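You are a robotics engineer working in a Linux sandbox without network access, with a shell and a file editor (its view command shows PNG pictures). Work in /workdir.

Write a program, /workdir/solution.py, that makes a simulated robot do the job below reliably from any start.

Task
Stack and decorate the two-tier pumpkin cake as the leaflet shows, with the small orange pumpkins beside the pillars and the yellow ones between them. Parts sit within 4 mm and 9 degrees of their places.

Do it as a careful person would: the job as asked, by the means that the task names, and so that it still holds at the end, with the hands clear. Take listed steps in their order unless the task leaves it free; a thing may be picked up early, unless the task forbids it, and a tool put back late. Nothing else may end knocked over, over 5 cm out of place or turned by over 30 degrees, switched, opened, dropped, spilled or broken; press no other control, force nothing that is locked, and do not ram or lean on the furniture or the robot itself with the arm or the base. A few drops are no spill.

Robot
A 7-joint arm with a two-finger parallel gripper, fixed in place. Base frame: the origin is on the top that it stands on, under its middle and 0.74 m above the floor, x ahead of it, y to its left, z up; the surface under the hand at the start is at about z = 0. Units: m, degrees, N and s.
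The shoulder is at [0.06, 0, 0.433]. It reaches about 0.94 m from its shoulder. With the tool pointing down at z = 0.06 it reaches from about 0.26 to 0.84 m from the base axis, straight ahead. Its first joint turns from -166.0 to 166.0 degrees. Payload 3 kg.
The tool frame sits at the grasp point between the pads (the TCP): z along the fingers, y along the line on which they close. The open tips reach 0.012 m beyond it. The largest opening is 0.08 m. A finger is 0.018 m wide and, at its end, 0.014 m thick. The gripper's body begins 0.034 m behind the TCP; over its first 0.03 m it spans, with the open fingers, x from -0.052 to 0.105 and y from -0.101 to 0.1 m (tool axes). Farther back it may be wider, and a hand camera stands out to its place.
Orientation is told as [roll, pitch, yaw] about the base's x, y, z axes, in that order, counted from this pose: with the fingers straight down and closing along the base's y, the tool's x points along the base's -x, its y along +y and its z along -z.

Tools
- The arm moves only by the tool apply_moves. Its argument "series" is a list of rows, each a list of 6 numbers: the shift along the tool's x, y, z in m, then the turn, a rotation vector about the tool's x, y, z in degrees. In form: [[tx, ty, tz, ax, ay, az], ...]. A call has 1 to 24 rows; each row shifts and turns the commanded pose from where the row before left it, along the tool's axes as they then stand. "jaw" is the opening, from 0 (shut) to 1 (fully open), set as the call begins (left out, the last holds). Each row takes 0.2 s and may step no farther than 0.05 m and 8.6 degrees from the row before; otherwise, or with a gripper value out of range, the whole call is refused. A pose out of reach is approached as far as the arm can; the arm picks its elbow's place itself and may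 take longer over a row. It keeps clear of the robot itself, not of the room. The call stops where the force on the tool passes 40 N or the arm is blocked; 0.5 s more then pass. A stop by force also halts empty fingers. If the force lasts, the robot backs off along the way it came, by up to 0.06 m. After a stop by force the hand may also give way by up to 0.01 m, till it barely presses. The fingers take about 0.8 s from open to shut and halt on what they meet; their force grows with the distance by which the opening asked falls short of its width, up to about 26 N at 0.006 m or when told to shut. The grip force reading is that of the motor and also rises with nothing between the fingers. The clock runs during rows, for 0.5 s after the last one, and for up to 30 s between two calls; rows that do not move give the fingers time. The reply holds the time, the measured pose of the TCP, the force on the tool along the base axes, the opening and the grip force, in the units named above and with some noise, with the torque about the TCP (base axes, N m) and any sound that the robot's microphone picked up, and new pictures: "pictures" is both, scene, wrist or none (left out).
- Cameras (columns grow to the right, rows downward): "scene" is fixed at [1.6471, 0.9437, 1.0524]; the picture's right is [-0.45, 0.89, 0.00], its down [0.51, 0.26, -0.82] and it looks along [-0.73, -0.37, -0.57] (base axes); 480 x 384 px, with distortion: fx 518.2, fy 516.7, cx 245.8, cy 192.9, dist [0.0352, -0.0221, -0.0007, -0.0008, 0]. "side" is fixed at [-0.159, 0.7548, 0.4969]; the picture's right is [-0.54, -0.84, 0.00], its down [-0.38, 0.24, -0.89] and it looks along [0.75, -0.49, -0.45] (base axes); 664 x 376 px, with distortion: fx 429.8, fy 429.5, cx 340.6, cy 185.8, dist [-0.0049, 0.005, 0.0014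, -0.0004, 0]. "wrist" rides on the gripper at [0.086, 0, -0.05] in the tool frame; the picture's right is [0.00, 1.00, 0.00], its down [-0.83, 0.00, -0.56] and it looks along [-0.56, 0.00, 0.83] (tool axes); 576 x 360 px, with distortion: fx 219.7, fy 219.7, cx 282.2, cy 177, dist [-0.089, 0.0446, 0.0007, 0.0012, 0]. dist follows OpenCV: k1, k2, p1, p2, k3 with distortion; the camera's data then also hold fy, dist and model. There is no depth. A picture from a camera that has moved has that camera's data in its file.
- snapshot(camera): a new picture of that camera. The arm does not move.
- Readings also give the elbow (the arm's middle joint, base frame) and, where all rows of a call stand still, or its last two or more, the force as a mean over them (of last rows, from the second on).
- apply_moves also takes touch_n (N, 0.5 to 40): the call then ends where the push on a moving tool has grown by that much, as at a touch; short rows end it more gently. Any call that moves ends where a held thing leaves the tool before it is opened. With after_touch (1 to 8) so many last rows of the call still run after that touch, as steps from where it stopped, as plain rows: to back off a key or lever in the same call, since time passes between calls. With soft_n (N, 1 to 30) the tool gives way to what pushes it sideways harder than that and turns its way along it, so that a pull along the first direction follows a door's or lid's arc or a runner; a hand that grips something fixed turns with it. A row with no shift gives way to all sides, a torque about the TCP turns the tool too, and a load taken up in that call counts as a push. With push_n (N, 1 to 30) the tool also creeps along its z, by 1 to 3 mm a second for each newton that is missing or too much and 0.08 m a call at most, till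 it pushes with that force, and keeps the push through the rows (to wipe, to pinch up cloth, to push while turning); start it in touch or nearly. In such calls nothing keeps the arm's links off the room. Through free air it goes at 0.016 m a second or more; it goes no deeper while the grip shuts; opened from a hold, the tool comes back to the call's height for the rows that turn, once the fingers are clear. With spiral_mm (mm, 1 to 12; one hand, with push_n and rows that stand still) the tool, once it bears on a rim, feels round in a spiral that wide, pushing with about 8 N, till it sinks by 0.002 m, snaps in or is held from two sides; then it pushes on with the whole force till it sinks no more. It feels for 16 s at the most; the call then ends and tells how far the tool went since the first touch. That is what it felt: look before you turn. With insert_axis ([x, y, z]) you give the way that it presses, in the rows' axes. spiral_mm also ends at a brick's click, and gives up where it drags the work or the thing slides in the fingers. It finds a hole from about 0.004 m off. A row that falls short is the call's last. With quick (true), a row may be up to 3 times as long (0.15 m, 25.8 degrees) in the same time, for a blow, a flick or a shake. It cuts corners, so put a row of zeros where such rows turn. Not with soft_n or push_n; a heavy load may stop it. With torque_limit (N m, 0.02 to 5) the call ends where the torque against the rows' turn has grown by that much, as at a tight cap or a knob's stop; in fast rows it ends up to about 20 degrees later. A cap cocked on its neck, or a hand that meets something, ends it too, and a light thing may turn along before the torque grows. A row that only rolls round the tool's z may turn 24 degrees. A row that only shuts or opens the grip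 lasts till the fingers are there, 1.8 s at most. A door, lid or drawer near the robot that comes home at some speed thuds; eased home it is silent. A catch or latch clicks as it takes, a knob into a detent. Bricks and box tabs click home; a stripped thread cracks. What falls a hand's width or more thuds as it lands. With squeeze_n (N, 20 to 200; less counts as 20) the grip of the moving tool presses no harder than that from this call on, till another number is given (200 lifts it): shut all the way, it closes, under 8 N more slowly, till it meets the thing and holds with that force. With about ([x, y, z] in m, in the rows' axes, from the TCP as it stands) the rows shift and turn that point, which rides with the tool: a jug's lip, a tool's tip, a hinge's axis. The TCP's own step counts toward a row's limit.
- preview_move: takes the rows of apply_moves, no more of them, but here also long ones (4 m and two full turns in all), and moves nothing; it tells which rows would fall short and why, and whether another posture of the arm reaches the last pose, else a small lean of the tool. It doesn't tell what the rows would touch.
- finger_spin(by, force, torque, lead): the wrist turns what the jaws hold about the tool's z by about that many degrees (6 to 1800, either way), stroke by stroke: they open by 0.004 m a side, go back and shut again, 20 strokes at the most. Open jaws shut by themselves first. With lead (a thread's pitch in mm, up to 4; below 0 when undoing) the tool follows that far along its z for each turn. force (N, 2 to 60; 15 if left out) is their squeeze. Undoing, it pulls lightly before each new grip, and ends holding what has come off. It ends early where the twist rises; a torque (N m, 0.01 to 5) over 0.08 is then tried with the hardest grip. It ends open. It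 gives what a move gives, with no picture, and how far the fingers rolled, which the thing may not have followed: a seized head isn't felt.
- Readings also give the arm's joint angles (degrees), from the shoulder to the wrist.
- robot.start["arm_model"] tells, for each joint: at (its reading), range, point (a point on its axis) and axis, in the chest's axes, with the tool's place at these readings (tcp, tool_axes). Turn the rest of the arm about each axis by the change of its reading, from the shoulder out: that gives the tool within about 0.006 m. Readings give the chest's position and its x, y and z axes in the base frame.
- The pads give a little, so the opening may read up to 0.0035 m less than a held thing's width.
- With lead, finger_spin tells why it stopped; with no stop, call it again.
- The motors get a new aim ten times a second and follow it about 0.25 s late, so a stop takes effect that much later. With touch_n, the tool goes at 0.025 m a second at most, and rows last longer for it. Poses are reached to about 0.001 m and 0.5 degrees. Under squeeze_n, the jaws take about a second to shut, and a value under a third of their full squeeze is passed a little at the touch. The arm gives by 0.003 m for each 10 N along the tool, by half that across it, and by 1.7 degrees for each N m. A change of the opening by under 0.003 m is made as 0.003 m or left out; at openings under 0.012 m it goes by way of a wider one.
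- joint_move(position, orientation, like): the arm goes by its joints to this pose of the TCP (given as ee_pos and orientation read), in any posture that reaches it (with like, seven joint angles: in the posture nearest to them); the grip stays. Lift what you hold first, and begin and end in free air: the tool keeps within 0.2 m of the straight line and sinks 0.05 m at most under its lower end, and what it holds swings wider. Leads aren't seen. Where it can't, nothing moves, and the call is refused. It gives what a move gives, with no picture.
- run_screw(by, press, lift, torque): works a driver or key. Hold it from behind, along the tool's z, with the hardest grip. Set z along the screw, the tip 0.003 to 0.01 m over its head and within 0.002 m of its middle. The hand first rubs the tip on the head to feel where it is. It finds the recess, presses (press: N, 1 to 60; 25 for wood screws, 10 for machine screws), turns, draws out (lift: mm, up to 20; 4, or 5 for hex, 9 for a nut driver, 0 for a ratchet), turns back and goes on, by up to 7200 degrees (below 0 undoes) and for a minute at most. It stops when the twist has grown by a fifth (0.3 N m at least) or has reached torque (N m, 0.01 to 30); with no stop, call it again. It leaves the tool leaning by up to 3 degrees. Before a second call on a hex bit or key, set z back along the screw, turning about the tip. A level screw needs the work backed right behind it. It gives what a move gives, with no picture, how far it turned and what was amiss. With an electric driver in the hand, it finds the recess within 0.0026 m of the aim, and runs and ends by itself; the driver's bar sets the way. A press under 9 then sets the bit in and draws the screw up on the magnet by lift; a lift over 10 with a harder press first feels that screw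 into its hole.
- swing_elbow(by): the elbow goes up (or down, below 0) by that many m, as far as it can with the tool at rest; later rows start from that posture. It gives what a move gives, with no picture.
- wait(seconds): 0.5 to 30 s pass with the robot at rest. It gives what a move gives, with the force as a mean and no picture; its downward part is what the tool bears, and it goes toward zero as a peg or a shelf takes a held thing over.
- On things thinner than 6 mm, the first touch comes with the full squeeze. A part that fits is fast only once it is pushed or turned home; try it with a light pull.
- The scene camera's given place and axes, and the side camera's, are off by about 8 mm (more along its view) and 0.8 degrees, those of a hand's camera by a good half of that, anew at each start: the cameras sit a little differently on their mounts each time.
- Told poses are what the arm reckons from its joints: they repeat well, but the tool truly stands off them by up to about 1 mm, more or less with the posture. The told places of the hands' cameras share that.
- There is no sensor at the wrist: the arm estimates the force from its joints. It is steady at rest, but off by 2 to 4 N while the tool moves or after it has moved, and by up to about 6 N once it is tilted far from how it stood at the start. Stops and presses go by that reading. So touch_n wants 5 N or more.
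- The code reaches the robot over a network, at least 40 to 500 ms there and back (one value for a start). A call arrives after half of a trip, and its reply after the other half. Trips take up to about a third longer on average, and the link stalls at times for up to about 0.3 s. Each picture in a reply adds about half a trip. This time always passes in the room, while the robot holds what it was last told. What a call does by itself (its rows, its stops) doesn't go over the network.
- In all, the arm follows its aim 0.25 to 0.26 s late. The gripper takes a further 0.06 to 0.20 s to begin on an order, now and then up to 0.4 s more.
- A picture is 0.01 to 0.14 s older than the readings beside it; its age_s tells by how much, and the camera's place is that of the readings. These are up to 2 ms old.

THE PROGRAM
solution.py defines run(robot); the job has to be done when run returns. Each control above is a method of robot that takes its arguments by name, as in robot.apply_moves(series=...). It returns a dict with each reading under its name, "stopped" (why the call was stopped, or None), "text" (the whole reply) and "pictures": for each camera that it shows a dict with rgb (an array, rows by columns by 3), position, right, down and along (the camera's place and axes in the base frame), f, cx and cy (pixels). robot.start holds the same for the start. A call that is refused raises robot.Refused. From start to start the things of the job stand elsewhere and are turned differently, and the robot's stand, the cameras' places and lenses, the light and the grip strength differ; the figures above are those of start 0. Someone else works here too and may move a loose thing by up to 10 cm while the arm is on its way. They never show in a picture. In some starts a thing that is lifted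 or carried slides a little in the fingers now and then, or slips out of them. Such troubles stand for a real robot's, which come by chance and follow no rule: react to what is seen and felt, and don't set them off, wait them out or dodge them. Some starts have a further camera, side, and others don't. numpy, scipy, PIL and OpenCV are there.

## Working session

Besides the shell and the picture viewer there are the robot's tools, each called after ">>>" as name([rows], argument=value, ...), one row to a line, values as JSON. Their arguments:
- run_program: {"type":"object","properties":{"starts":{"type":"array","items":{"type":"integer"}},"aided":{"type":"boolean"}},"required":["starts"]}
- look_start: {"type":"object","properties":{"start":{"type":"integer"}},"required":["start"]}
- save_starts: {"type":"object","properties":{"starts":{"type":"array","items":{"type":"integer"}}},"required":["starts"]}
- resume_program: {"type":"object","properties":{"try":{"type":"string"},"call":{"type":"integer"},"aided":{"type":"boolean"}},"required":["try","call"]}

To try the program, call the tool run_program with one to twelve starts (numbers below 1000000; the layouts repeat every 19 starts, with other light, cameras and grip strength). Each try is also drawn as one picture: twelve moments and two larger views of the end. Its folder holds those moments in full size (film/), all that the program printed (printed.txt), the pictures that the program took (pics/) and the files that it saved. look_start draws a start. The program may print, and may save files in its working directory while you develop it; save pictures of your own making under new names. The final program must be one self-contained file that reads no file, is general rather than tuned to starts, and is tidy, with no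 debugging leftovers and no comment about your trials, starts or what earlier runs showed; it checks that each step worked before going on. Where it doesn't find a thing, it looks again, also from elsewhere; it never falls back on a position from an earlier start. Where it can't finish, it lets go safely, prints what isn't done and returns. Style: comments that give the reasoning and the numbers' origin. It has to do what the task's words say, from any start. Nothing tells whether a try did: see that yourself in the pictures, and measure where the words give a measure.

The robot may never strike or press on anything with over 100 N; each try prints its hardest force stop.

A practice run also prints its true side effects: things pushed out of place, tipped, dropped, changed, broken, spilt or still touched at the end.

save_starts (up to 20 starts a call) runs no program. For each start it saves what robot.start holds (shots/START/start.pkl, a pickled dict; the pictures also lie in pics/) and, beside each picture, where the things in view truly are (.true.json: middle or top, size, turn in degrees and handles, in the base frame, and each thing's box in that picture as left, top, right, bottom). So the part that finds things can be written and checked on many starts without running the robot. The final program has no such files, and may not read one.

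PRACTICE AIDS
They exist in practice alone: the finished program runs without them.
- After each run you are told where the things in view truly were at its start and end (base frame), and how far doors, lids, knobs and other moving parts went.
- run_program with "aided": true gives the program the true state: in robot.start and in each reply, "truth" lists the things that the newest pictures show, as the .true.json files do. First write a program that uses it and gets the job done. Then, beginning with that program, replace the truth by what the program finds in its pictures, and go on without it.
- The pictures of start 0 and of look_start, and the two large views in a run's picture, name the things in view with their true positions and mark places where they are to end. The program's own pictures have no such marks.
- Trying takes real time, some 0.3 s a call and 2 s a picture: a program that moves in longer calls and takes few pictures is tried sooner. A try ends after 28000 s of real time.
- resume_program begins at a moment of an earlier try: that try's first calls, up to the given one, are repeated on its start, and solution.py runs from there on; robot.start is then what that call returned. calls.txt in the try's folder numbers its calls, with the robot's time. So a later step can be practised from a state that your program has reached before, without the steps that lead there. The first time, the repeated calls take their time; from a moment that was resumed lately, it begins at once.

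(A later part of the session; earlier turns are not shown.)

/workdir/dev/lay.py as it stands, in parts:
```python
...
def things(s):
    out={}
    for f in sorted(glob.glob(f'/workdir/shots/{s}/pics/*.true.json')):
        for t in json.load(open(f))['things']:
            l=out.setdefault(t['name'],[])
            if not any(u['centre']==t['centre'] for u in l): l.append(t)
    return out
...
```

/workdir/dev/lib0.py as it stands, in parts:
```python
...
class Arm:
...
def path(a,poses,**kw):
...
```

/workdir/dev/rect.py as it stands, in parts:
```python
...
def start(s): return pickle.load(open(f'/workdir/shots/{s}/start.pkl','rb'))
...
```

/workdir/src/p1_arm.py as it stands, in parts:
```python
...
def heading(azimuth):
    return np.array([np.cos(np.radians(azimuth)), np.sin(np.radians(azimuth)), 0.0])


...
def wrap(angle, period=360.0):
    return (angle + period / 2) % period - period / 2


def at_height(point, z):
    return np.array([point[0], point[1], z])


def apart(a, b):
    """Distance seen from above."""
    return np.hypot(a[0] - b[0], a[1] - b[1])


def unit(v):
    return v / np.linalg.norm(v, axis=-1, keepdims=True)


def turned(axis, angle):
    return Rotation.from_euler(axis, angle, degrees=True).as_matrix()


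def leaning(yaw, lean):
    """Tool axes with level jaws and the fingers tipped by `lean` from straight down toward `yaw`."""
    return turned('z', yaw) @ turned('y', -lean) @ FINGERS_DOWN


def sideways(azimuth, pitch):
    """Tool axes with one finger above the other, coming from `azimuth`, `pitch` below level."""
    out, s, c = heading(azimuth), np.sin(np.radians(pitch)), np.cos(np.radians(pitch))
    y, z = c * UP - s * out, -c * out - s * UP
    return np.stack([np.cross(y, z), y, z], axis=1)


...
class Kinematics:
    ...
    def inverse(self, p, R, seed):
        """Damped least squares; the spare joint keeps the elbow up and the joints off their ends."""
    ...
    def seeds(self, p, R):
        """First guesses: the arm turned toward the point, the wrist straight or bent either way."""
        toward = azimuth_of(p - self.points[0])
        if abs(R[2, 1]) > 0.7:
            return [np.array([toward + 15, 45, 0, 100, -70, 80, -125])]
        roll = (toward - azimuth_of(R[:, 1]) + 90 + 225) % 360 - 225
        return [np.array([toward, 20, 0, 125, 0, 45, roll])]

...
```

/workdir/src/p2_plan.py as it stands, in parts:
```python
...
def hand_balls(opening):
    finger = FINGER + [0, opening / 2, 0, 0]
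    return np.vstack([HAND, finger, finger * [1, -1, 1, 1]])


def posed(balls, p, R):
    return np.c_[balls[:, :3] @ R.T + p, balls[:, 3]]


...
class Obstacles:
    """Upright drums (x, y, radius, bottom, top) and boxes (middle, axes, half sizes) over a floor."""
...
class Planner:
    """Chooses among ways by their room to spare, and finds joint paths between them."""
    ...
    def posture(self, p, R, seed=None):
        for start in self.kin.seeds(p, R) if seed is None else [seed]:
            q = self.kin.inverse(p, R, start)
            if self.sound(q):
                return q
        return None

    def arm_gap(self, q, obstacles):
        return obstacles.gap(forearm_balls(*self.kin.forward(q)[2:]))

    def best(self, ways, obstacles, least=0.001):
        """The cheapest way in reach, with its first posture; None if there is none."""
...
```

```bash
cd /workdir/src; cat > p0_kit.py <<'EOF'

# ----------------------------------------------------------------------------------- the kit

BOARD_TOP = 0.012
CAKE_TOP, CAKE_RADIUS = 0.078, 0.103                  # the large tier, with its piped edge
PILLAR_RING, PUMPKIN_RING = 0.045, 0.081              # the circles that its holes lie on
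PILLAR_HOLE, PICK_HOLE, PILLAR_MOUTH, STICK_HOLE = 0.0082, 0.0029, 0.005, 0.0045    # radii
PILLAR_TOP = 0.127
PEDESTAL_TOP, PEDESTAL_RADIUS = 0.052, 0.03
PLATE_RADIUS, PLATE_THICKNESS, PEG_LENGTH = 0.068, 0.004, 0.012
TIER_RADIUS, TIER_HEIGHT = 0.047, 0.054               # the small tier, from the plate's underside
TIER_TOP = PILLAR_TOP + TIER_HEIGHT

# A part that stands upright in a holder and goes upright into a hole. foot, top, holder (its rim)
# and grip (the TCP) are heights while it is in the holder; `sunk` is how deep it goes into its hole.
# The grip is as high as still holds well, so that the finger tips stay off the icing. Leans: pillars
# stand at the edge of the reach, so the fingers point outward; for pumpkins the hand leans away
# from the pillars and the camera looks down on the hole; the stick stands close under the robot's
# plate and is taken almost from the side, with the pads' front half (`short`).
Kind = namedtuple('Kind', 'name radius foot top holder grip short sunk opening leans')
PILLAR = Kind('pillar', 0.008, 0.012, 0.127, 0.027, 0.118, 0.0, 0.066, 0.036, (15, 25, 35))
ORANGE = Kind('orange pumpkin', 0.0125, 0.014, 0.058, 0.034, 0.0505, 0.0, 0.020, 0.040, (-15, -22))
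YELLOW = ORANGE._replace(name='yellow pumpkin')
LARGE = Kind('large pumpkin', 0.022, 0.014, 0.068, 0.034, 0.056, 0.0, 0.020, 0.060, (-15, -25, -35))
STICK = Kind('cinnamon stick', 0.004, 0.012, 0.052, 0.027, 0.0435, 0.004, 0.014, 0.020, (-40, -48, -55, -62))

# A hole in the large tier: the part that it takes, its circle and its azimuth from a pillar's hole.
Place = namedtuple('Place', 'kind ring angle')
PLACES = [Place(kind, ring, angle + offset)
          for kind, ring, offset in ((PILLAR, PILLAR_RING, 0), (ORANGE, PUMPKIN_RING, 0), (YELLOW, PUMPKIN_RING, 60))
          for angle in (0, 120, 240)]

Disc = namedtuple('Disc', 'middle yaw')     # a tier; yaw is the azimuth of a pillar's hole or of a peg

EOF
cat > p4_job.py <<'EOF'

# ----------------------------------------------------------------------------------- the job

CAMERA = np.array([0.087, 0.0, -0.05])      # in the tool's axes

Grip = namedtuple('Grip', 'kind tip axis')  # a held part's lower end and its axis, in the tool's axes


def part_balls(grip):
    kind = grip.kind
    if kind in (PILLAR, STICK):
        stations = [(h, kind.radius) for h in np.linspace(kind.radius, kind.top - kind.foot - kind.radius, 12)]
    else:
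        stations = [(0.002, 0.002), (0.01, 0.002), ((kind.holder + kind.top) / 2 - kind.foot, kind.radius)]
    return np.array([[*(grip.tip + h * grip.axis), r] for h, r in stations])


def sight_balls(target):
    """Points on the line from the camera to `target` (tool axes), which must not be hidden."""
    way = CAMERA - target
    lengths = np.arange(0.02, np.linalg.norm(way), 0.01)
    return np.c_[target + lengths[:, None] * unit(way), np.zeros(len(lengths))]


def way_out(R):
    """Straight up; backward along the fingers where they lie nearly level under something."""
    return UP if R[2, 2] < -0.8 else -R[:, 2]


class Table:
    """Where the things are, as last seen."""

    def __init__(self):
        self.cake = self.tier = self.leaflet = None
        self.waiting = []       # (kind, place) of the parts in their holders
        self.holders = []       # (kind, place) of the emptied holders
        self.filled = set()     # the PLACES that are done
        self.stacked = []       # (name, place, radius, top) of the tier and what stands on it

    def hole(self, place):
        return at_height(self.cake.middle + place.ring * heading(self.cake.yaw + place.angle), CAKE_TOP)

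    def obstacles(self, skip=None, sink=0.0, floor=BOARD_TOP):
        """`skip`: a place whose things are left out. `sink` lowers what a part is to be set into."""
        drums = [(*p[:2], kind.radius, 0, kind.top) for kind, p in self.waiting]
        drums += [(*p[:2], 0.012 if kind is PILLAR else 0.009, 0, kind.holder) for kind, p in self.holders]
        if self.tier and not self.stacked:
            drums += [(*self.tier.middle[:2], PLATE_RADIUS, 0, PEDESTAL_TOP + PLATE_THICKNESS),
                      (*self.tier.middle[:2], TIER_RADIUS, 0, PEDESTAL_TOP + TIER_HEIGHT)]
        drums = [d for d in drums if skip is None or apart(d, skip) > 0.02]
        if self.cake:
            drums.append((*self.cake.middle[:2], CAKE_RADIUS, 0, CAKE_TOP - sink))
            drums += [(*self.hole(p)[:2], p.kind.radius, 0, CAKE_TOP - p.kind.sunk + p.kind.top - p.kind.foot)
                      for p in self.filled]
        if self.stacked:
            drums.append((*self.stacked[0][1][:2], PLATE_RADIUS, 0, PILLAR_TOP + PLATE_THICKNESS))
            drums += [(*p[:2], radius, 0, top - sink) for _, p, radius, top in self.stacked]
        return Obstacles(drums, [self.leaflet] if self.leaflet else [], floor)


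def pick_ways(kind, spot, lean):
    """Look from 6 cm back, slide in along the fingers, lift clear of the holder, and leave."""
    spread, shut = hand_balls(kind.opening), hand_balls(2 * kind.radius)
    for yaw in range(0, 360, 15 if kind is not STICK else 6):
        R = leaning(yaw, lean)
        fingers = R[:, 2]
        grasp = at_height(spot, kind.grip) - kind.short * fingers
        grip = Grip(kind, R.T @ (at_height(spot, kind.foot) - grasp), R.T @ UP)
        lifted = grasp + (kind.holder - kind.foot + 0.002) * UP
        sight = sight_balls(R.T @ (at_height(spot, kind.top) - grasp) + [0, 0, 0.06])
        poses = [grasp - 0.06 * fingers, grasp - 0.025 * fingers, grasp, lifted, lifted + 0.05 * way_out(R)]
        balls = [np.vstack([spread, sight]), spread, spread, shut, np.vstack([shut, part_balls(grip)])]
        yield Way(0.1 * kind.leans.index(lean), [(p, R) for p in poses], balls, (spot, grip))


def set_ways(grip, hole, favoured=None):
    """Look from 35 mm out, come over the hole, sink the part, open; the part's axis is upright."""
    kind = grip.kind
    lean = np.degrees(np.arctan2(grip.axis[0], -grip.axis[2]))
    holding, spread = np.vstack([hand_balls(2 * kind.radius), part_balls(grip)]), hand_balls(kind.opening - 0.004)
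    for yaw in range(0, 360, 10):
        R = leaning(yaw, -lean)
        over = hole - R @ grip.tip
        look = over + 0.008 * UP + 0.03 * way_out(R)
        poses = [look, over + 0.008 * UP, over - kind.sunk * UP]
        balls = [np.vstack([holding, sight_balls(R.T @ (hole - look))]), holding, spread]
        cost = 0.0 if favoured is None else abs(wrap(yaw - favoured)) / 600
        yield Way(cost, [(p, R) for p in poses], balls, None)


# The small tier is wider than the jaws open and its plate is too thin to carry it in a pinch, so it
# is taken as a sandwich: one finger under the plate, the other on the icing. The hand is 0.2 m tall
# this way round and can only get under the plate pitched by 29 degrees; the lower finger then tips
# the tier on its pedestal till both are nearly parallel. Each stage is (distance of the lower pad's
# heel from the tier's axis, its height, the hand's pitch); the tip stops 2 mm short of the pedestal.
SCOOP = [(0.088, 0.061, 29), (0.068, 0.050, 29), (0.050, 0.050, 29), (0.050, 0.052, 27.5),
         (0.050, 0.0595, 21), (0.050, 0.063, 19)]
LIFT = [(0.006, 15), (0.03, 14), (0.13, 14)]    # (rise, pitch) with the tier in the grip
# The cake springs back from a fifth of its height, where it pushes with about 8 N. This opening
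# gets there in one go; a wider one lets it slide out, a much narrower one dents it.
SANDWICH = 0.041
SET_PITCH = 15      # the least at which the hand's lower end clears the large tier


def scoop_pose(middle, azimuth, reach, height, pitch):
    R = sideways(azimuth, pitch)
    return at_height(middle + reach * heading(azimuth), height) + R @ [0, FULL_OPENING / 2, 0.005], R


def tier_balls(middle):
    """The held tier, given the middle of its plate's underside in the tool's axes."""
    rim = [[np.cos(a), 0, np.sin(a)] for a in np.radians(np.arange(0, 360, 15))]
    return np.vstack([np.c_[middle + radius * np.array(rim) + [0, rise, 0], np.full(len(rim), ball)]
                      for radius, rise, ball in ((0.064, 0, 0.004), (0.042, -0.006, 0.006), (0.03, 0.028, 0.018))])


def scoop_ways(tier):
    """From any side that leaves the lower finger room beside the pegs, and later the pillars."""
    spread = hand_balls(FULL_OPENING)
    holding = np.vstack([hand_balls(SANDWICH), tier_balls(np.array([0, -0.023, 0.047]))])
    for azimuth in tier.yaw + np.arange(0, 360, 2):
        offset = wrap(azimuth - tier.yaw, 120)
        if abs(offset) < 23:
            continue
        poses = [scoop_pose(tier.middle, azimuth, *stage) for stage in SCOOP]
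        poses.insert(0, (poses[0][0] + 0.1 * UP, poses[0][1]))
        poses += [(poses[-1][0] + rise * UP, sideways(azimuth, pitch)) for rise, pitch in LIFT]
        balls = [spread] * (len(poses) - len(LIFT)) + [holding] * len(LIFT)
        yield Way(max(0, 34 - abs(offset)) / 15, poses, balls, azimuth)

EOF
cat > ../dev/offl.py <<'EOF'
import sys,time; sys.path.insert(0,'/workdir/dev')
for f in ('p1_arm','p0_kit','p2_plan','p4_job'): exec(open(f'/workdir/src/{f}.py').read())
from rect import start; from lay import things
class Rb: pass
def leaflet_box(c,yaw):
    R=turned('z',yaw)@turned('x',-30.5); f=np.array([c[0],c[1],0.133])+turned('z',yaw)@[0,-0.018,0]
    return (f+R@[0,0.03,0],R,np.array([0.21,0.03,0.154]))
def world(s):
    t=things(s); rb=Rb(); rb.start=start(s); arm=Arm(rb); pl=Planner(arm); w=Table()
    C=t.get('large cake tier',[dict(centre=[0.474,-0.184,0],yaw=135)])[0]; cy=C['yaw']-180
    w.cake=Disc(at_height(C['centre'],0),wrap(cy+30)); T=t['small cake tier'][0]; w.tier=Disc(at_height(T['centre'],0),wrap(T['yaw']-180+30))
    for n,k in (('cake pillar',PILLAR),('small sugar pumpkin',ORANGE),('large sugar pumpkin',LARGE),('cinnamon stick',STICK)): w.waiting+=[(k,at_height(u['centre'],0)) for u in t[n]]
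    w.leaflet=leaflet_box(w.cake.middle+0.28*heading(cy-90),cy+180)
    return w,pl
EOF
cd ../dev; cat > t.py <<'EOF'
from offl import *
np.set_printoptions(suppress=True,precision=3,linewidth=200)
for s in range(19):
    w,pl=world(s); w.holders=[x for x in w.waiting if x[0] in (PILLAR,ORANGE)]; w.waiting=[x for x in w.waiting if x[0] not in (PILLAR,ORANGE)]; w.filled=set(PLACES)
    t0=time.time(); ob=w.obstacles(skip=w.tier.middle,floor=-0.01); b=pl.best(scoop_ways(w.tier),ob)
    if b is None: print(s,'no tier way'); continue
    qs=[b.q]
    for p,R in b.poses[1:]: qs.append(pl.posture(p,R,qs[-1]))
    print(s,'tier az',round(b.note),'off',round(wrap(b.note-w.tier.yaw,120)),'cost %.2f'%b.cost,'hand',min(int(1e3*ob.gap(posed(x,*pp))) for x,pp in zip(b.balls,b.poses)),'arm',[int(1e3*pl.arm_gap(q,ob)) for q in qs],np.round(qs[6]),'%.1fs'%(time.time()-t0))
EOF
python t.py
```

```text
0 no tier way
1 no tier way
2 tier az 289 off 24 cost 0.88 hand 24 arm [77, 41, 47, 57, 54, 39, 36, 29, 37, 76] [  1.  83.   0.  45.  64.  91. -41.] 1.2s
3 no tier way
4 no tier way
5 tier az 183 off 32 cost 0.74 hand 7 arm [142, 79, 77, 86, 83, 70, 67, 60, 79, 149] [  23.   54.   -3.  100. -157.   45.  -98.] 2.4s
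6 no tier way
7 no tier way
8 no tier way
9 no tier way
10 no tier way
11 tier az 187 off 26 cost 0.98 hand 10 arm [160, 80, 79, 88, 85, 72, 69, 62, 80, 168] [  25.   55.   -4.   96. -159.   43.  -97.] 0.9s
12 no tier way
13 tier az 294 off 28 cost 0.66 hand 24 arm [83, 46, 50, 60, 56, 43, 39, 32, 40, 80] [  2.  85.   0.  41.  61.  96. -41.] 0.7s
14 no tier way
15 no tier way
16 no tier way
17 no tier way
18 no tier way
```

```bash
cd /workdir/dev; cat > t.py <<'EOF'
from offl import *
np.set_printoptions(suppress=True,precision=3,linewidth=200)
w,pl=world(0); w.holders=[x for x in w.waiting if x[0] in (PILLAR,ORANGE)]; w.waiting=[x for x in w.waiting if x[0] not in (PILLAR,ORANGE)]; w.filled=set(PLACES)
ob=w.obstacles(skip=w.tier.middle,floor=-0.01)
for b in scoop_ways(w.tier):
  if round(b.note) in (117,123,129):
    print(b.note,[int(1e3*ob.gap(posed(x,*pp))) for x,pp in zip(b.balls,b.poses)]); q=pl.kin.seeds(*b.poses[0])[0]; print(q)
    for p,R in b.poses:
        q2=pl.kin.inverse(p,R,q); print(None if q2 is None else (np.round(q2),int(1e3*pl.arm_gap(q2,ob)))); q=q if q2 is None else q2
EOF
python t.py
```

```text
117.0 [98, -1, -1, 6, 5, 4, 4, 3, 25, 119]
[  36.739   45.       0.     100.     -70.      80.    -125.   ]
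(array([  35.,   57.,    0.,   74.,  -63.,   77., -140.]), 135)
(array([  35.,   71.,   -0.,   63.,  -64.,   75., -137.]), 59)
(array([  33.,   72.,   -0.,   63.,  -65.,   74., -137.]), 41)
(array([  31.,   72.,   -0.,   64.,  -66.,   72., -137.]), 36)
(array([  32.,   72.,   -0.,   63.,  -67.,   74., -137.]), 35)
(array([  33.,   74.,   -0.,   61.,  -71.,   80., -136.]), 31)
(array([  34.,   75.,   -0.,   60.,  -72.,   81., -136.]), 31)
(array([  35.,   76.,   -0.,   58.,  -74.,   85., -135.]), 27)
(array([  35.,   73.,   -0.,   61.,  -75.,   86., -135.]), 44)
(array([  35.,   59.,   -0.,   72.,  -74.,   87., -138.]), 120)
123.0 [98, -1, -1, 5, 5, 4, 4, 3, 24, 109]
[  36.661   45.       0.     100.     -70.      80.    -125.   ]
(array([  34.,   53.,    0.,   82.,  -68.,   71., -139.]), 124)
(array([  34.,   66.,   -0.,   73.,  -69.,   69., -135.]), 43)
(array([  32.,   68.,   -0.,   71.,  -71.,   68., -135.]), 28)
(array([  31.,   68.,   -0.,   71.,  -72.,   67., -135.]), 24)
(array([  31.,   68.,   -0.,   71.,  -73.,   68., -135.]), 24)
(array([  33.,   70.,   -0.,   70.,  -76.,   74., -133.]), 21)
(array([  33.,   70.,   -0.,   69.,  -77.,   76., -132.]), 21)
(array([  34.,   71.,   -0.,   68.,  -79.,   79., -132.]), 19)
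(array([  34.,   68.,   -0.,   71.,  -80.,   80., -132.]), 33)
(array([  34.,   54.,   -0.,   81.,  -79.,   81., -136.]), 113)
129.0 [91, 5, 0, 7, 7, 5, 5, 4, 25, 101]
[  36.526   45.       0.     100.     -70.      80.    -125.   ]
(array([  33.,   49.,    0.,   89.,  -73.,   65., -137.]), 118)
(array([  33.,   63.,   -0.,   80.,  -76.,   64., -132.]), 31)
(array([  31.,   64.,   -0.,   78.,  -77.,   63., -133.]), 17)
(array([  30.,   65.,   -0.,   77.,  -78.,   62., -133.]), 16)
(array([  30.,   65.,   -0.,   77.,  -79.,   63., -132.]), 15)
(array([  32.,   66.,   -0.,   77.,  -82.,   69., -130.]), 10)
(array([  33.,   66.,   -0.,   76.,  -83.,   71., -130.]), 9)
(array([  33.,   67.,   -0.,   76.,  -85.,   75., -129.]), 5)
(array([  33.,   64.,   -0.,   78.,  -86.,   76., -129.]), 23)
(array([  34.,   51.,    0.,   87.,  -84.,   76., -134.]), 110)
```

```bash
cd /workdir; ls; ls src dev; wc -l src/*.py; cat src/p1_arm.py
```

```text
dev
pics
runs
shots
solution.py
src
start0
dev:
a.png
all_scene.png
all_side.png
all_wrist.png
b.png
ba.py
body.py
c.png
flat.py
lay.py
lib0.py
mont.py
offl.py
ov.py
plan0.py
pr.sh
reach.py
rect.py
show.py
sq.py
t.py
tier_t.py

src:
p0_kit.py
p1_arm.py
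p2_plan.py
p4_job.py
   34 src/p0_kit.py
  187 src/p1_arm.py
  174 src/p2_plan.py
  130 src/p4_job.py
  525 total
"""Stacks and decorates the two-tier pumpkin cake, in the leaflet's order.

Lengths are in m, angles in degrees, forces in N; places are in the base frame, table at z = 0.
Sizes of the kit and of the hand are fixed; every place is found anew in the pictures.
"""
import itertools
from collections import namedtuple

import cv2
import numpy as np
from scipy.ndimage import gaussian_filter1d, map_coordinates
from scipy.optimize import least_squares
from scipy.spatial.transform import Rotation

UP = np.array([0.0, 0.0, 1.0])
FINGERS_DOWN = np.diag([-1.0, 1.0, -1.0])   # the tool's axes at orientation [0, 0, 0]
FULL_OPENING = 0.08


class Trouble(Exception):
    """A step did not work; the caller looks again and retries, or gives up."""


# ---------------------------------------------------------------------------------- geometry

def heading(azimuth):
    return np.array([np.cos(np.radians(azimuth)), np.sin(np.radians(azimuth)), 0.0])


def azimuth_of(v):
    return np.degrees(np.arctan2(v[1], v[0]))


def wrap(angle, period=360.0):
    return (angle + period / 2) % period - period / 2


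def at_height(point, z):
    return np.array([point[0], point[1], z])


def apart(a, b):
    """Distance seen from above."""
    return np.hypot(a[0] - b[0], a[1] - b[1])


def unit(v):
    return v / np.linalg.norm(v, axis=-1, keepdims=True)


def turned(axis, angle):
    return Rotation.from_euler(axis, angle, degrees=True).as_matrix()


def leaning(yaw, lean):
    """Tool axes with level jaws and the fingers tipped by `lean` from straight down toward `yaw`."""
    return turned('z', yaw) @ turned('y', -lean) @ FINGERS_DOWN


def sideways(azimuth, pitch):
    """Tool axes with one finger above the other, coming from `azimuth`, `pitch` below level."""
    out, s, c = heading(azimuth), np.sin(np.radians(pitch)), np.cos(np.radians(pitch))
    y, z = c * UP - s * out, -c * out - s * UP
    return np.stack([np.cross(y, z), y, z], axis=1)


# --------------------------------------------------------------------------------------- arm

class Kinematics:
    """The arm as robot.start describes it; used to pick postures and to check their paths."""

    def __init__(self, start):
        model, axes = start['arm_model'], np.array(start['chest axes']).T
        origin = np.array(start['chest position'])
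        self.q0 = np.array(model['at'])
        self.low, self.high = np.array(model['range']).T
        self.points = np.array(model['point']) @ axes.T + origin
        self.axes = unit(np.array(model['axis']) @ axes.T)
        self.tcp = axes @ model['tcp'] + origin
        self.tool = Rotation.from_matrix(axes @ np.array(model['tool_axes']).T).as_matrix()

    def forward(self, q):
        """The tool's place and axes, and each joint's point and axis."""
        turns = Rotation.from_rotvec(self.axes * np.radians(q - self.q0)[:, None]).as_matrix()
        R, shift = np.eye(3), np.zeros(3)
        points, axes = np.empty((7, 3)), np.empty((7, 3))
        for i in range(7):
            points[i], axes[i] = R @ self.points[i] + shift, R @ self.axes[i]
            R = R @ turns[i]
            shift = points[i] - R @ self.points[i]
        return R @ self.tcp + shift, R @ self.tool, points, axes

    def inverse(self, p, R, seed):
        """Damped least squares; the spare joint keeps the elbow up and the joints off their ends."""
        q = np.array(seed, float)
        for i in range(60):
            place, tool, points, axes = self.forward(q)
            error = np.r_[p - place, 0.3 * Rotation.from_matrix(R @ tool.T).as_rotvec()]
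            if i > 14 and np.linalg.norm(error) < 2e-4:
                return q
            jacobian = np.vstack([np.cross(axes, place - points).T, 0.3 * axes.T])
            inverse = jacobian.T @ np.linalg.inv(jacobian @ jacobian.T + 1e-4 * np.eye(6))
            wish = 0.5 * (np.exp((self.low - q) / 8) - np.exp((q - self.high) / 8))
            wish[2] -= 0.8 * np.radians(q[2])
            change = inverse @ error + (i < 14) * (wish - inverse @ (jacobian @ wish))
            change *= min(1.0, 0.3 / (np.abs(change).max() + 1e-9))
            q = np.clip(q + np.degrees(change), self.low + 1, self.high - 1)
        return None

    def seeds(self, p, R):
        """First guesses: the arm turned toward the point, the wrist straight or bent either way."""
        toward = azimuth_of(p - self.points[0])
        if abs(R[2, 1]) > 0.7:
            return [np.array([toward + 15, 45, 0, 100, -70, 80, -125])]
        roll = (toward - azimuth_of(R[:, 1]) + 90 + 225) % 360 - 225
        return [np.array([toward, 20, 0, 125, 0, 45, roll])]

    def margin(self, q):
        return min((q - self.low).min(), (self.high - q).min())


class Arm:
    """The robot's calls, with poses in the base frame."""

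    def __init__(self, robot):
        self.robot, self.reply = robot, robot.start
        self.aim = self.p, self.R       # the commanded pose, from which the rows count
        self.trim = np.zeros(3)         # what has to be added to an aim for the tool to get there

    p = property(lambda self: np.array(self.reply['ee_pos']))
    R = property(lambda self: turned('xyz', self.reply['orientation']) @ FINGERS_DOWN)
    q = property(lambda self: np.array(self.reply['joint angles']))
    force = property(lambda self: np.array(self.reply['contact_force']))
    width = property(lambda self: self.reply['grip_width'])
    squeeze = property(lambda self: self.reply['grip_force'])

    def _rows(self, p, R, step, turn):
        p0, R0 = self.aim
        spin = Rotation.from_matrix(R0.T @ R).as_rotvec()
        count = max(1, int(np.ceil(max(np.linalg.norm(p - p0) / step,
                                       np.degrees(np.linalg.norm(spin)) / turn))))
        frames = [R0 @ Rotation.from_rotvec(spin * i / count).as_matrix() for i in range(count)]
        return [np.r_[frame.T @ (p - p0) / count, np.degrees(spin) / count].tolist() for frame in frames]

    def move(self, p, R, step=0.02, turn=6.0, rest=0, **options):
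        """Goes straight to the pose, `step` per 0.2 s; returns why it was stopped, or None."""
        rows = self._rows(p + self.trim, R, step, turn) + [[0.0] * 6] * rest
        for first in range(0, len(rows), 24):
            self.reply = self.robot.apply_moves(series=rows[first:first + 24], **options)
            if self.reply['stopped']:
                self.aim, self.trim = (self.p, self.R), np.zeros(3)
                return self.reply['stopped']
        self.aim = p + self.trim, R
        return None

    def align(self, p, R, point=np.zeros(3)):
        """Goes to the pose and takes out what `point` (tool axes) is still off by, if over 0.4 mm."""
        stopped = self.move(p, R, step=0.006)
        for _ in range(2):
            error = p + R @ point - (self.p + self.R @ point)
            if stopped or np.linalg.norm(error) < 0.0004:
                break
            self.trim = self.trim + np.clip(error, -0.005, 0.005)
            stopped = self.move(p, R)
        return stopped

    def swing(self, p, R, q):
        """Goes by the joints to the pose, in the posture nearest to q."""
        angles = Rotation.from_matrix(R @ FINGERS_DOWN).as_euler('xyz', degrees=True)
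        self.reply = self.robot.joint_move(position=p.tolist(), orientation=angles.tolist(), like=q.tolist())
        self.aim = (self.p, self.R) if self.reply['stopped'] else (p, R)
        self.trim = np.zeros(3)
        return self.reply['stopped']

    def stay(self, rows=1, **options):
        self.reply = self.robot.apply_moves(series=[[0.0] * 6] * rows, **options)
        if self.reply['stopped']:
            self.aim, self.trim = (self.p, self.R), np.zeros(3)

    def jaws(self, opening):
        self.stay(3, jaw=float(np.clip(opening / FULL_OPENING, 0, 1)))

    def picture(self):
        """A still row first: a picture is up to 0.14 s older than the pose that comes with it."""
        self.stay(pictures='wrist')
        return self.reply['pictures']['wrist']
```

```bash
cd /workdir; cat src/p0_kit.py src/p2_plan.py
```

```text
# ----------------------------------------------------------------------------------- the kit

BOARD_TOP = 0.012
CAKE_TOP, CAKE_RADIUS = 0.078, 0.103                  # the large tier, with its piped edge
PILLAR_RING, PUMPKIN_RING = 0.045, 0.081              # the circles that its holes lie on
PILLAR_HOLE, PICK_HOLE, PILLAR_MOUTH, STICK_HOLE = 0.0082, 0.0029, 0.005, 0.0045    # radii
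PILLAR_TOP = 0.127
PEDESTAL_TOP, PEDESTAL_RADIUS = 0.052, 0.03
PLATE_RADIUS, PLATE_THICKNESS, PEG_LENGTH = 0.068, 0.004, 0.012
TIER_RADIUS, TIER_HEIGHT = 0.047, 0.054               # the small tier, from the plate's underside
TIER_TOP = PILLAR_TOP + TIER_HEIGHT

# A part that stands upright in a holder and goes upright into a hole. foot, top, holder (its rim)
# and grip (the TCP) are heights while it is in the holder; `sunk` is how deep it goes into its hole.
# The grip is as high as still holds well, so that the finger tips stay off the icing. Leans: pillars
# stand at the edge of the reach, so the fingers point outward; for pumpkins the hand leans away
# from the pillars and the camera looks down on the hole; the stick stands close under the robot's
# plate and is taken almost from the side, with the pads' front half (`short`).
Kind = namedtuple('Kind', 'name radius foot top holder grip short sunk opening leans')
PILLAR = Kind('pillar', 0.008, 0.012, 0.127, 0.027, 0.118, 0.0, 0.066, 0.036, (15, 25, 35))
ORANGE = Kind('orange pumpkin', 0.0125, 0.014, 0.058, 0.034, 0.0505, 0.0, 0.020, 0.040, (-15, -22))
YELLOW = ORANGE._replace(name='yellow pumpkin')
LARGE = Kind('large pumpkin', 0.022, 0.014, 0.068, 0.034, 0.056, 0.0, 0.020, 0.060, (-15, -25, -35))
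STICK = Kind('cinnamon stick', 0.004, 0.012, 0.052, 0.027, 0.0435, 0.004, 0.014, 0.020, (-40, -48, -55, -62))

# A hole in the large tier: the part that it takes, its circle and its azimuth from a pillar's hole.
Place = namedtuple('Place', 'kind ring angle')
PLACES = [Place(kind, ring, angle + offset)
          for kind, ring, offset in ((PILLAR, PILLAR_RING, 0), (ORANGE, PUMPKIN_RING, 0), (YELLOW, PUMPKIN_RING, 60))
          for angle in (0, 120, 240)]

Disc = namedtuple('Disc', 'middle yaw')     # a tier; yaw is the azimuth of a pillar's hole or of a peg


# ---------------------------------------------------------------------------- keeping clear

def shell(low, high, radius=0.0, pitch=0.012):
    """Balls (x, y, z, radius) over the faces of a box."""
    ticks = [np.linspace(a, b, int(np.ceil((b - a) / pitch)) + 1) for a, b in zip(low, high)]
    grid = np.stack(np.meshgrid(*ticks), axis=-1).reshape(-1, 3)
    grid = grid[(np.isclose(grid, low) | np.isclose(grid, high)).any(axis=1)]
    return np.c_[grid, np.full(len(grid), radius)]


# The hand in the tool's axes, from the robot's data and its pictures.
HAND = np.vstack([
    shell([-0.012, -0.092, -0.094], [0.012, 0.092, -0.046], 0.010, 0.016),      # body, front
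    shell([-0.020, -0.092, -0.094], [0.020, 0.092, -0.070], 0.011, 0.020),      # body, back
    shell([-0.048, -0.016, -0.075], [-0.030, 0.016, -0.039], 0.004, 0.018),     # box opposite the camera
    shell([0.030, -0.004, -0.076], [0.074, 0.004, -0.054], 0.005),              # camera's bracket
    shell([0.076, -0.013, -0.078], [0.104, 0.013, -0.042], 0.004, 0.014),       # camera
    [[0, 0, z, 0.047] for z in (-0.125, -0.15, -0.18, -0.21, -0.245)],          # flange and wrist
    [[-0.035, -0.035, -0.127, 0.026], [-0.05, -0.05, -0.125, 0.026]],           # the wrist's bump
    [[0, y, -0.112, 0.012] for y in (0.05, 0.07, 0.09)]])                       # cable
FINGER = np.vstack([shell([-0.008, 0.001, -0.006], [0.008, 0.013, 0.011], 0.001, 0.006),
                    shell([-0.0085, 0.009, -0.018], [0.0085, 0.017, -0.012], 0.002, 0.009),
                    shell([-0.0085, 0.012, -0.034], [0.0085, 0.024, -0.025], 0.002, 0.009)])

# The black plate that carries the robot overhangs the table; its post stands at the back left.
STAND = (np.array([-0.022, 0.0475, 0.0845]), np.eye(3), np.array([0.168, 0.1675, 0.0155]))
STAND_POST = (-0.15, 0.17, 0.04, 0.0, 1.0)


def hand_balls(opening):
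    finger = FINGER + [0, opening / 2, 0, 0]
    return np.vstack([HAND, finger, finger * [1, -1, 1, 1]])


def posed(balls, p, R):
    return np.c_[balls[:, :3] @ R.T + p, balls[:, 3]]


def forearm_balls(points, axes):
    """The wrist joints, the plate along the forearm's side and the forearm."""
    wrist, along, side = points[4], axes[4], axes[5]
    balls = [(0, 0, 0.055), (0, 0.04, 0.056), (0, 0.078, 0.055), (0.05, 0.09, 0.04), (0.1, 0.08, 0.04),
             (0.15, 0.06, 0.045), (0.19, 0.02, 0.06), (0.24, 0, 0.06), (0.3, 0, 0.06)]
    return np.array([[*(wrist - back * along + out * side), r] for back, out, r in balls]
                    + [[*(wrist + 0.045 * unit(points[6] - wrist)), 0.055]])


class Obstacles:
    """Upright drums (x, y, radius, bottom, top) and boxes (middle, axes, half sizes) over a floor."""

    def __init__(self, drums=(), boxes=(), floor=0.0):
        self.drums = np.array([STAND_POST, *drums], float)
        self.boxes, self.floor = [STAND, *boxes], floor

    def gap(self, balls):
        x, y, z, r = balls.T[:, :, None]
        cx, cy, radius, bottom, top = self.drums.T
        side, above = np.hypot(x - cx, y - cy) - radius, np.maximum(z - top, bottom - z)
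        gaps = [(np.hypot(side.clip(0), above.clip(0)) + np.maximum(side, above).clip(None, 0) - r).min(),
                (z - r).min() - self.floor]
        for middle, axes, half in self.boxes:
            out = np.abs((balls[:, :3] - middle) @ axes) - half
            gaps.append((np.linalg.norm(out.clip(0), axis=1) + out.max(axis=1).clip(None, 0) - r[:, 0]).min())
        return min(gaps)


# One way of doing something: the tool's poses on it and the balls that ride with the tool at each.
Way = namedtuple('Way', 'cost poses balls note q', defaults=(None, None))


class Planner:
    """Chooses among ways by their room to spare, and finds joint paths between them."""

    AMPLE = 0.012       # more room than this is no better: places are known to a few mm

    def __init__(self, arm):
        self.arm, self.kin = arm, Kinematics(arm.robot.start)

    def sound(self, q):
        """The room behind the robot is unseen, so the elbow stays over the base or ahead of it."""
        return q is not None and self.kin.margin(q) > 4 and q[1] > -10 and abs(q[2]) < 35

    def posture(self, p, R, seed=None):
        for start in self.kin.seeds(p, R) if seed is None else [seed]:
            q = self.kin.inverse(p, R, start)
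            if self.sound(q):
                return q
        return None

    def arm_gap(self, q, obstacles):
        return obstacles.gap(forearm_balls(*self.kin.forward(q)[2:]))

    def best(self, ways, obstacles, least=0.001):
        """The cheapest way in reach, with its first posture; None if there is none."""
        ranked = []
        for way in ways:
            gap = self.AMPLE
            for (p, R), balls in zip(way.poses, way.balls):
                gap = min(gap, obstacles.gap(posed(balls, p, R)))
                if gap < least:
                    break
            else:
                ranked.append(way._replace(cost=way.cost + 2 * (1 - gap / self.AMPLE) ** 2))
        best = None
        for way in sorted(ranked, key=lambda w: w.cost):
            if best and way.cost >= best.cost:
                break
            postures = []
            for p, R in way.poses:
                q = self.posture(p, R, postures[-1] if postures else None)
                if q is None or self.arm_gap(q, obstacles) < least + 0.003:
                    break
                postures.append(q)
            else:
                cramped = max(0.0, 1 - min(map(self.kin.margin, postures)) / 20)
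                room = min(self.arm_gap(q, obstacles) for q in postures)
                cost = (way.cost + 0.5 * cramped ** 2 + 2 * max(0.0, 1 - room / (2 * self.AMPLE)) ** 2
                        + np.abs(postures[0] - self.arm.q).max() / 1500 + abs(postures[0][2]) / 150)
                if not best or cost < best.cost:
                    best = way._replace(cost=cost, q=postures[0])
        return best

    def gap_at(self, q, balls, obstacles):
        p, R, points, axes = self.kin.forward(q)
        return obstacles.gap(np.vstack([posed(balls, p, R), forearm_balls(points, axes)]))

    def leg_is_free(self, qa, qb, balls, obstacles):
        """Joints move evenly; 20 mm of room is asked for, or nearly as much as the ends have."""
        need = min(0.02, min(self.gap_at(q, balls, obstacles) for q in (qa, qb)) - 0.002)
        steps = np.linspace(qa, qb, int(np.abs(qb - qa).max() / 3) + 6)
        return all(self.gap_at(q, balls, obstacles) >= need for q in steps[1:-1])

    def route(self, p, R, q, balls, obstacles):
        """Stops on the way to a pose: direct if free, else over ever higher points above both ends."""
        arm = self.arm

        def raised(place, tool, posture, z):
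            if z < place[2] + 0.01:
                return []
            for out in (0.0, 0.05, 0.1, -0.05):
                via = at_height(place + out * heading(azimuth_of(place)), z)
                lifted = self.posture(via, tool, posture)
                if lifted is not None and self.gap_at(lifted, balls, obstacles) > 0.015:
                    return [(via, tool, lifted)]
            return []

        top = max(arm.p[2], p[2])
        for z in (0.0, top, top + 0.04, top + 0.08, top + 0.13, top + 0.19):
            stops = raised(arm.p, arm.R, arm.q, z) + raised(p, R, q, z) + [(p, R, q)]
            postures = [arm.q] + [stop[2] for stop in stops]
            if all(self.leg_is_free(a, b, balls, obstacles) for a, b in zip(postures, postures[1:])):
                return stops
        raise Trouble('no free path for the arm')

    def swing(self, p, R, q, splits=2):
        """A joint move that the robot refuses as too wide is made in halves."""
        try:
            return self.arm.swing(p, R, q)
        except self.arm.robot.Refused as refusal:
            if not splits:
                raise Trouble(f'the arm refused a move ({refusal})')
        half = (self.arm.q + q) / 2
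        return self.swing(*self.kin.forward(half)[:2], half, splits - 1) or self.swing(p, R, q, splits - 1)

    def travel(self, way, obstacles, balls=None):
        """Goes to the way's first pose; returns why it was stopped, or None."""
        balls = way.balls[0] if balls is None else balls
        for p, R, q in self.route(*way.poses[0], way.q, balls, obstacles):
            stopped = self.swing(p, R, q)
            if stopped:
                return stopped
        return None
```

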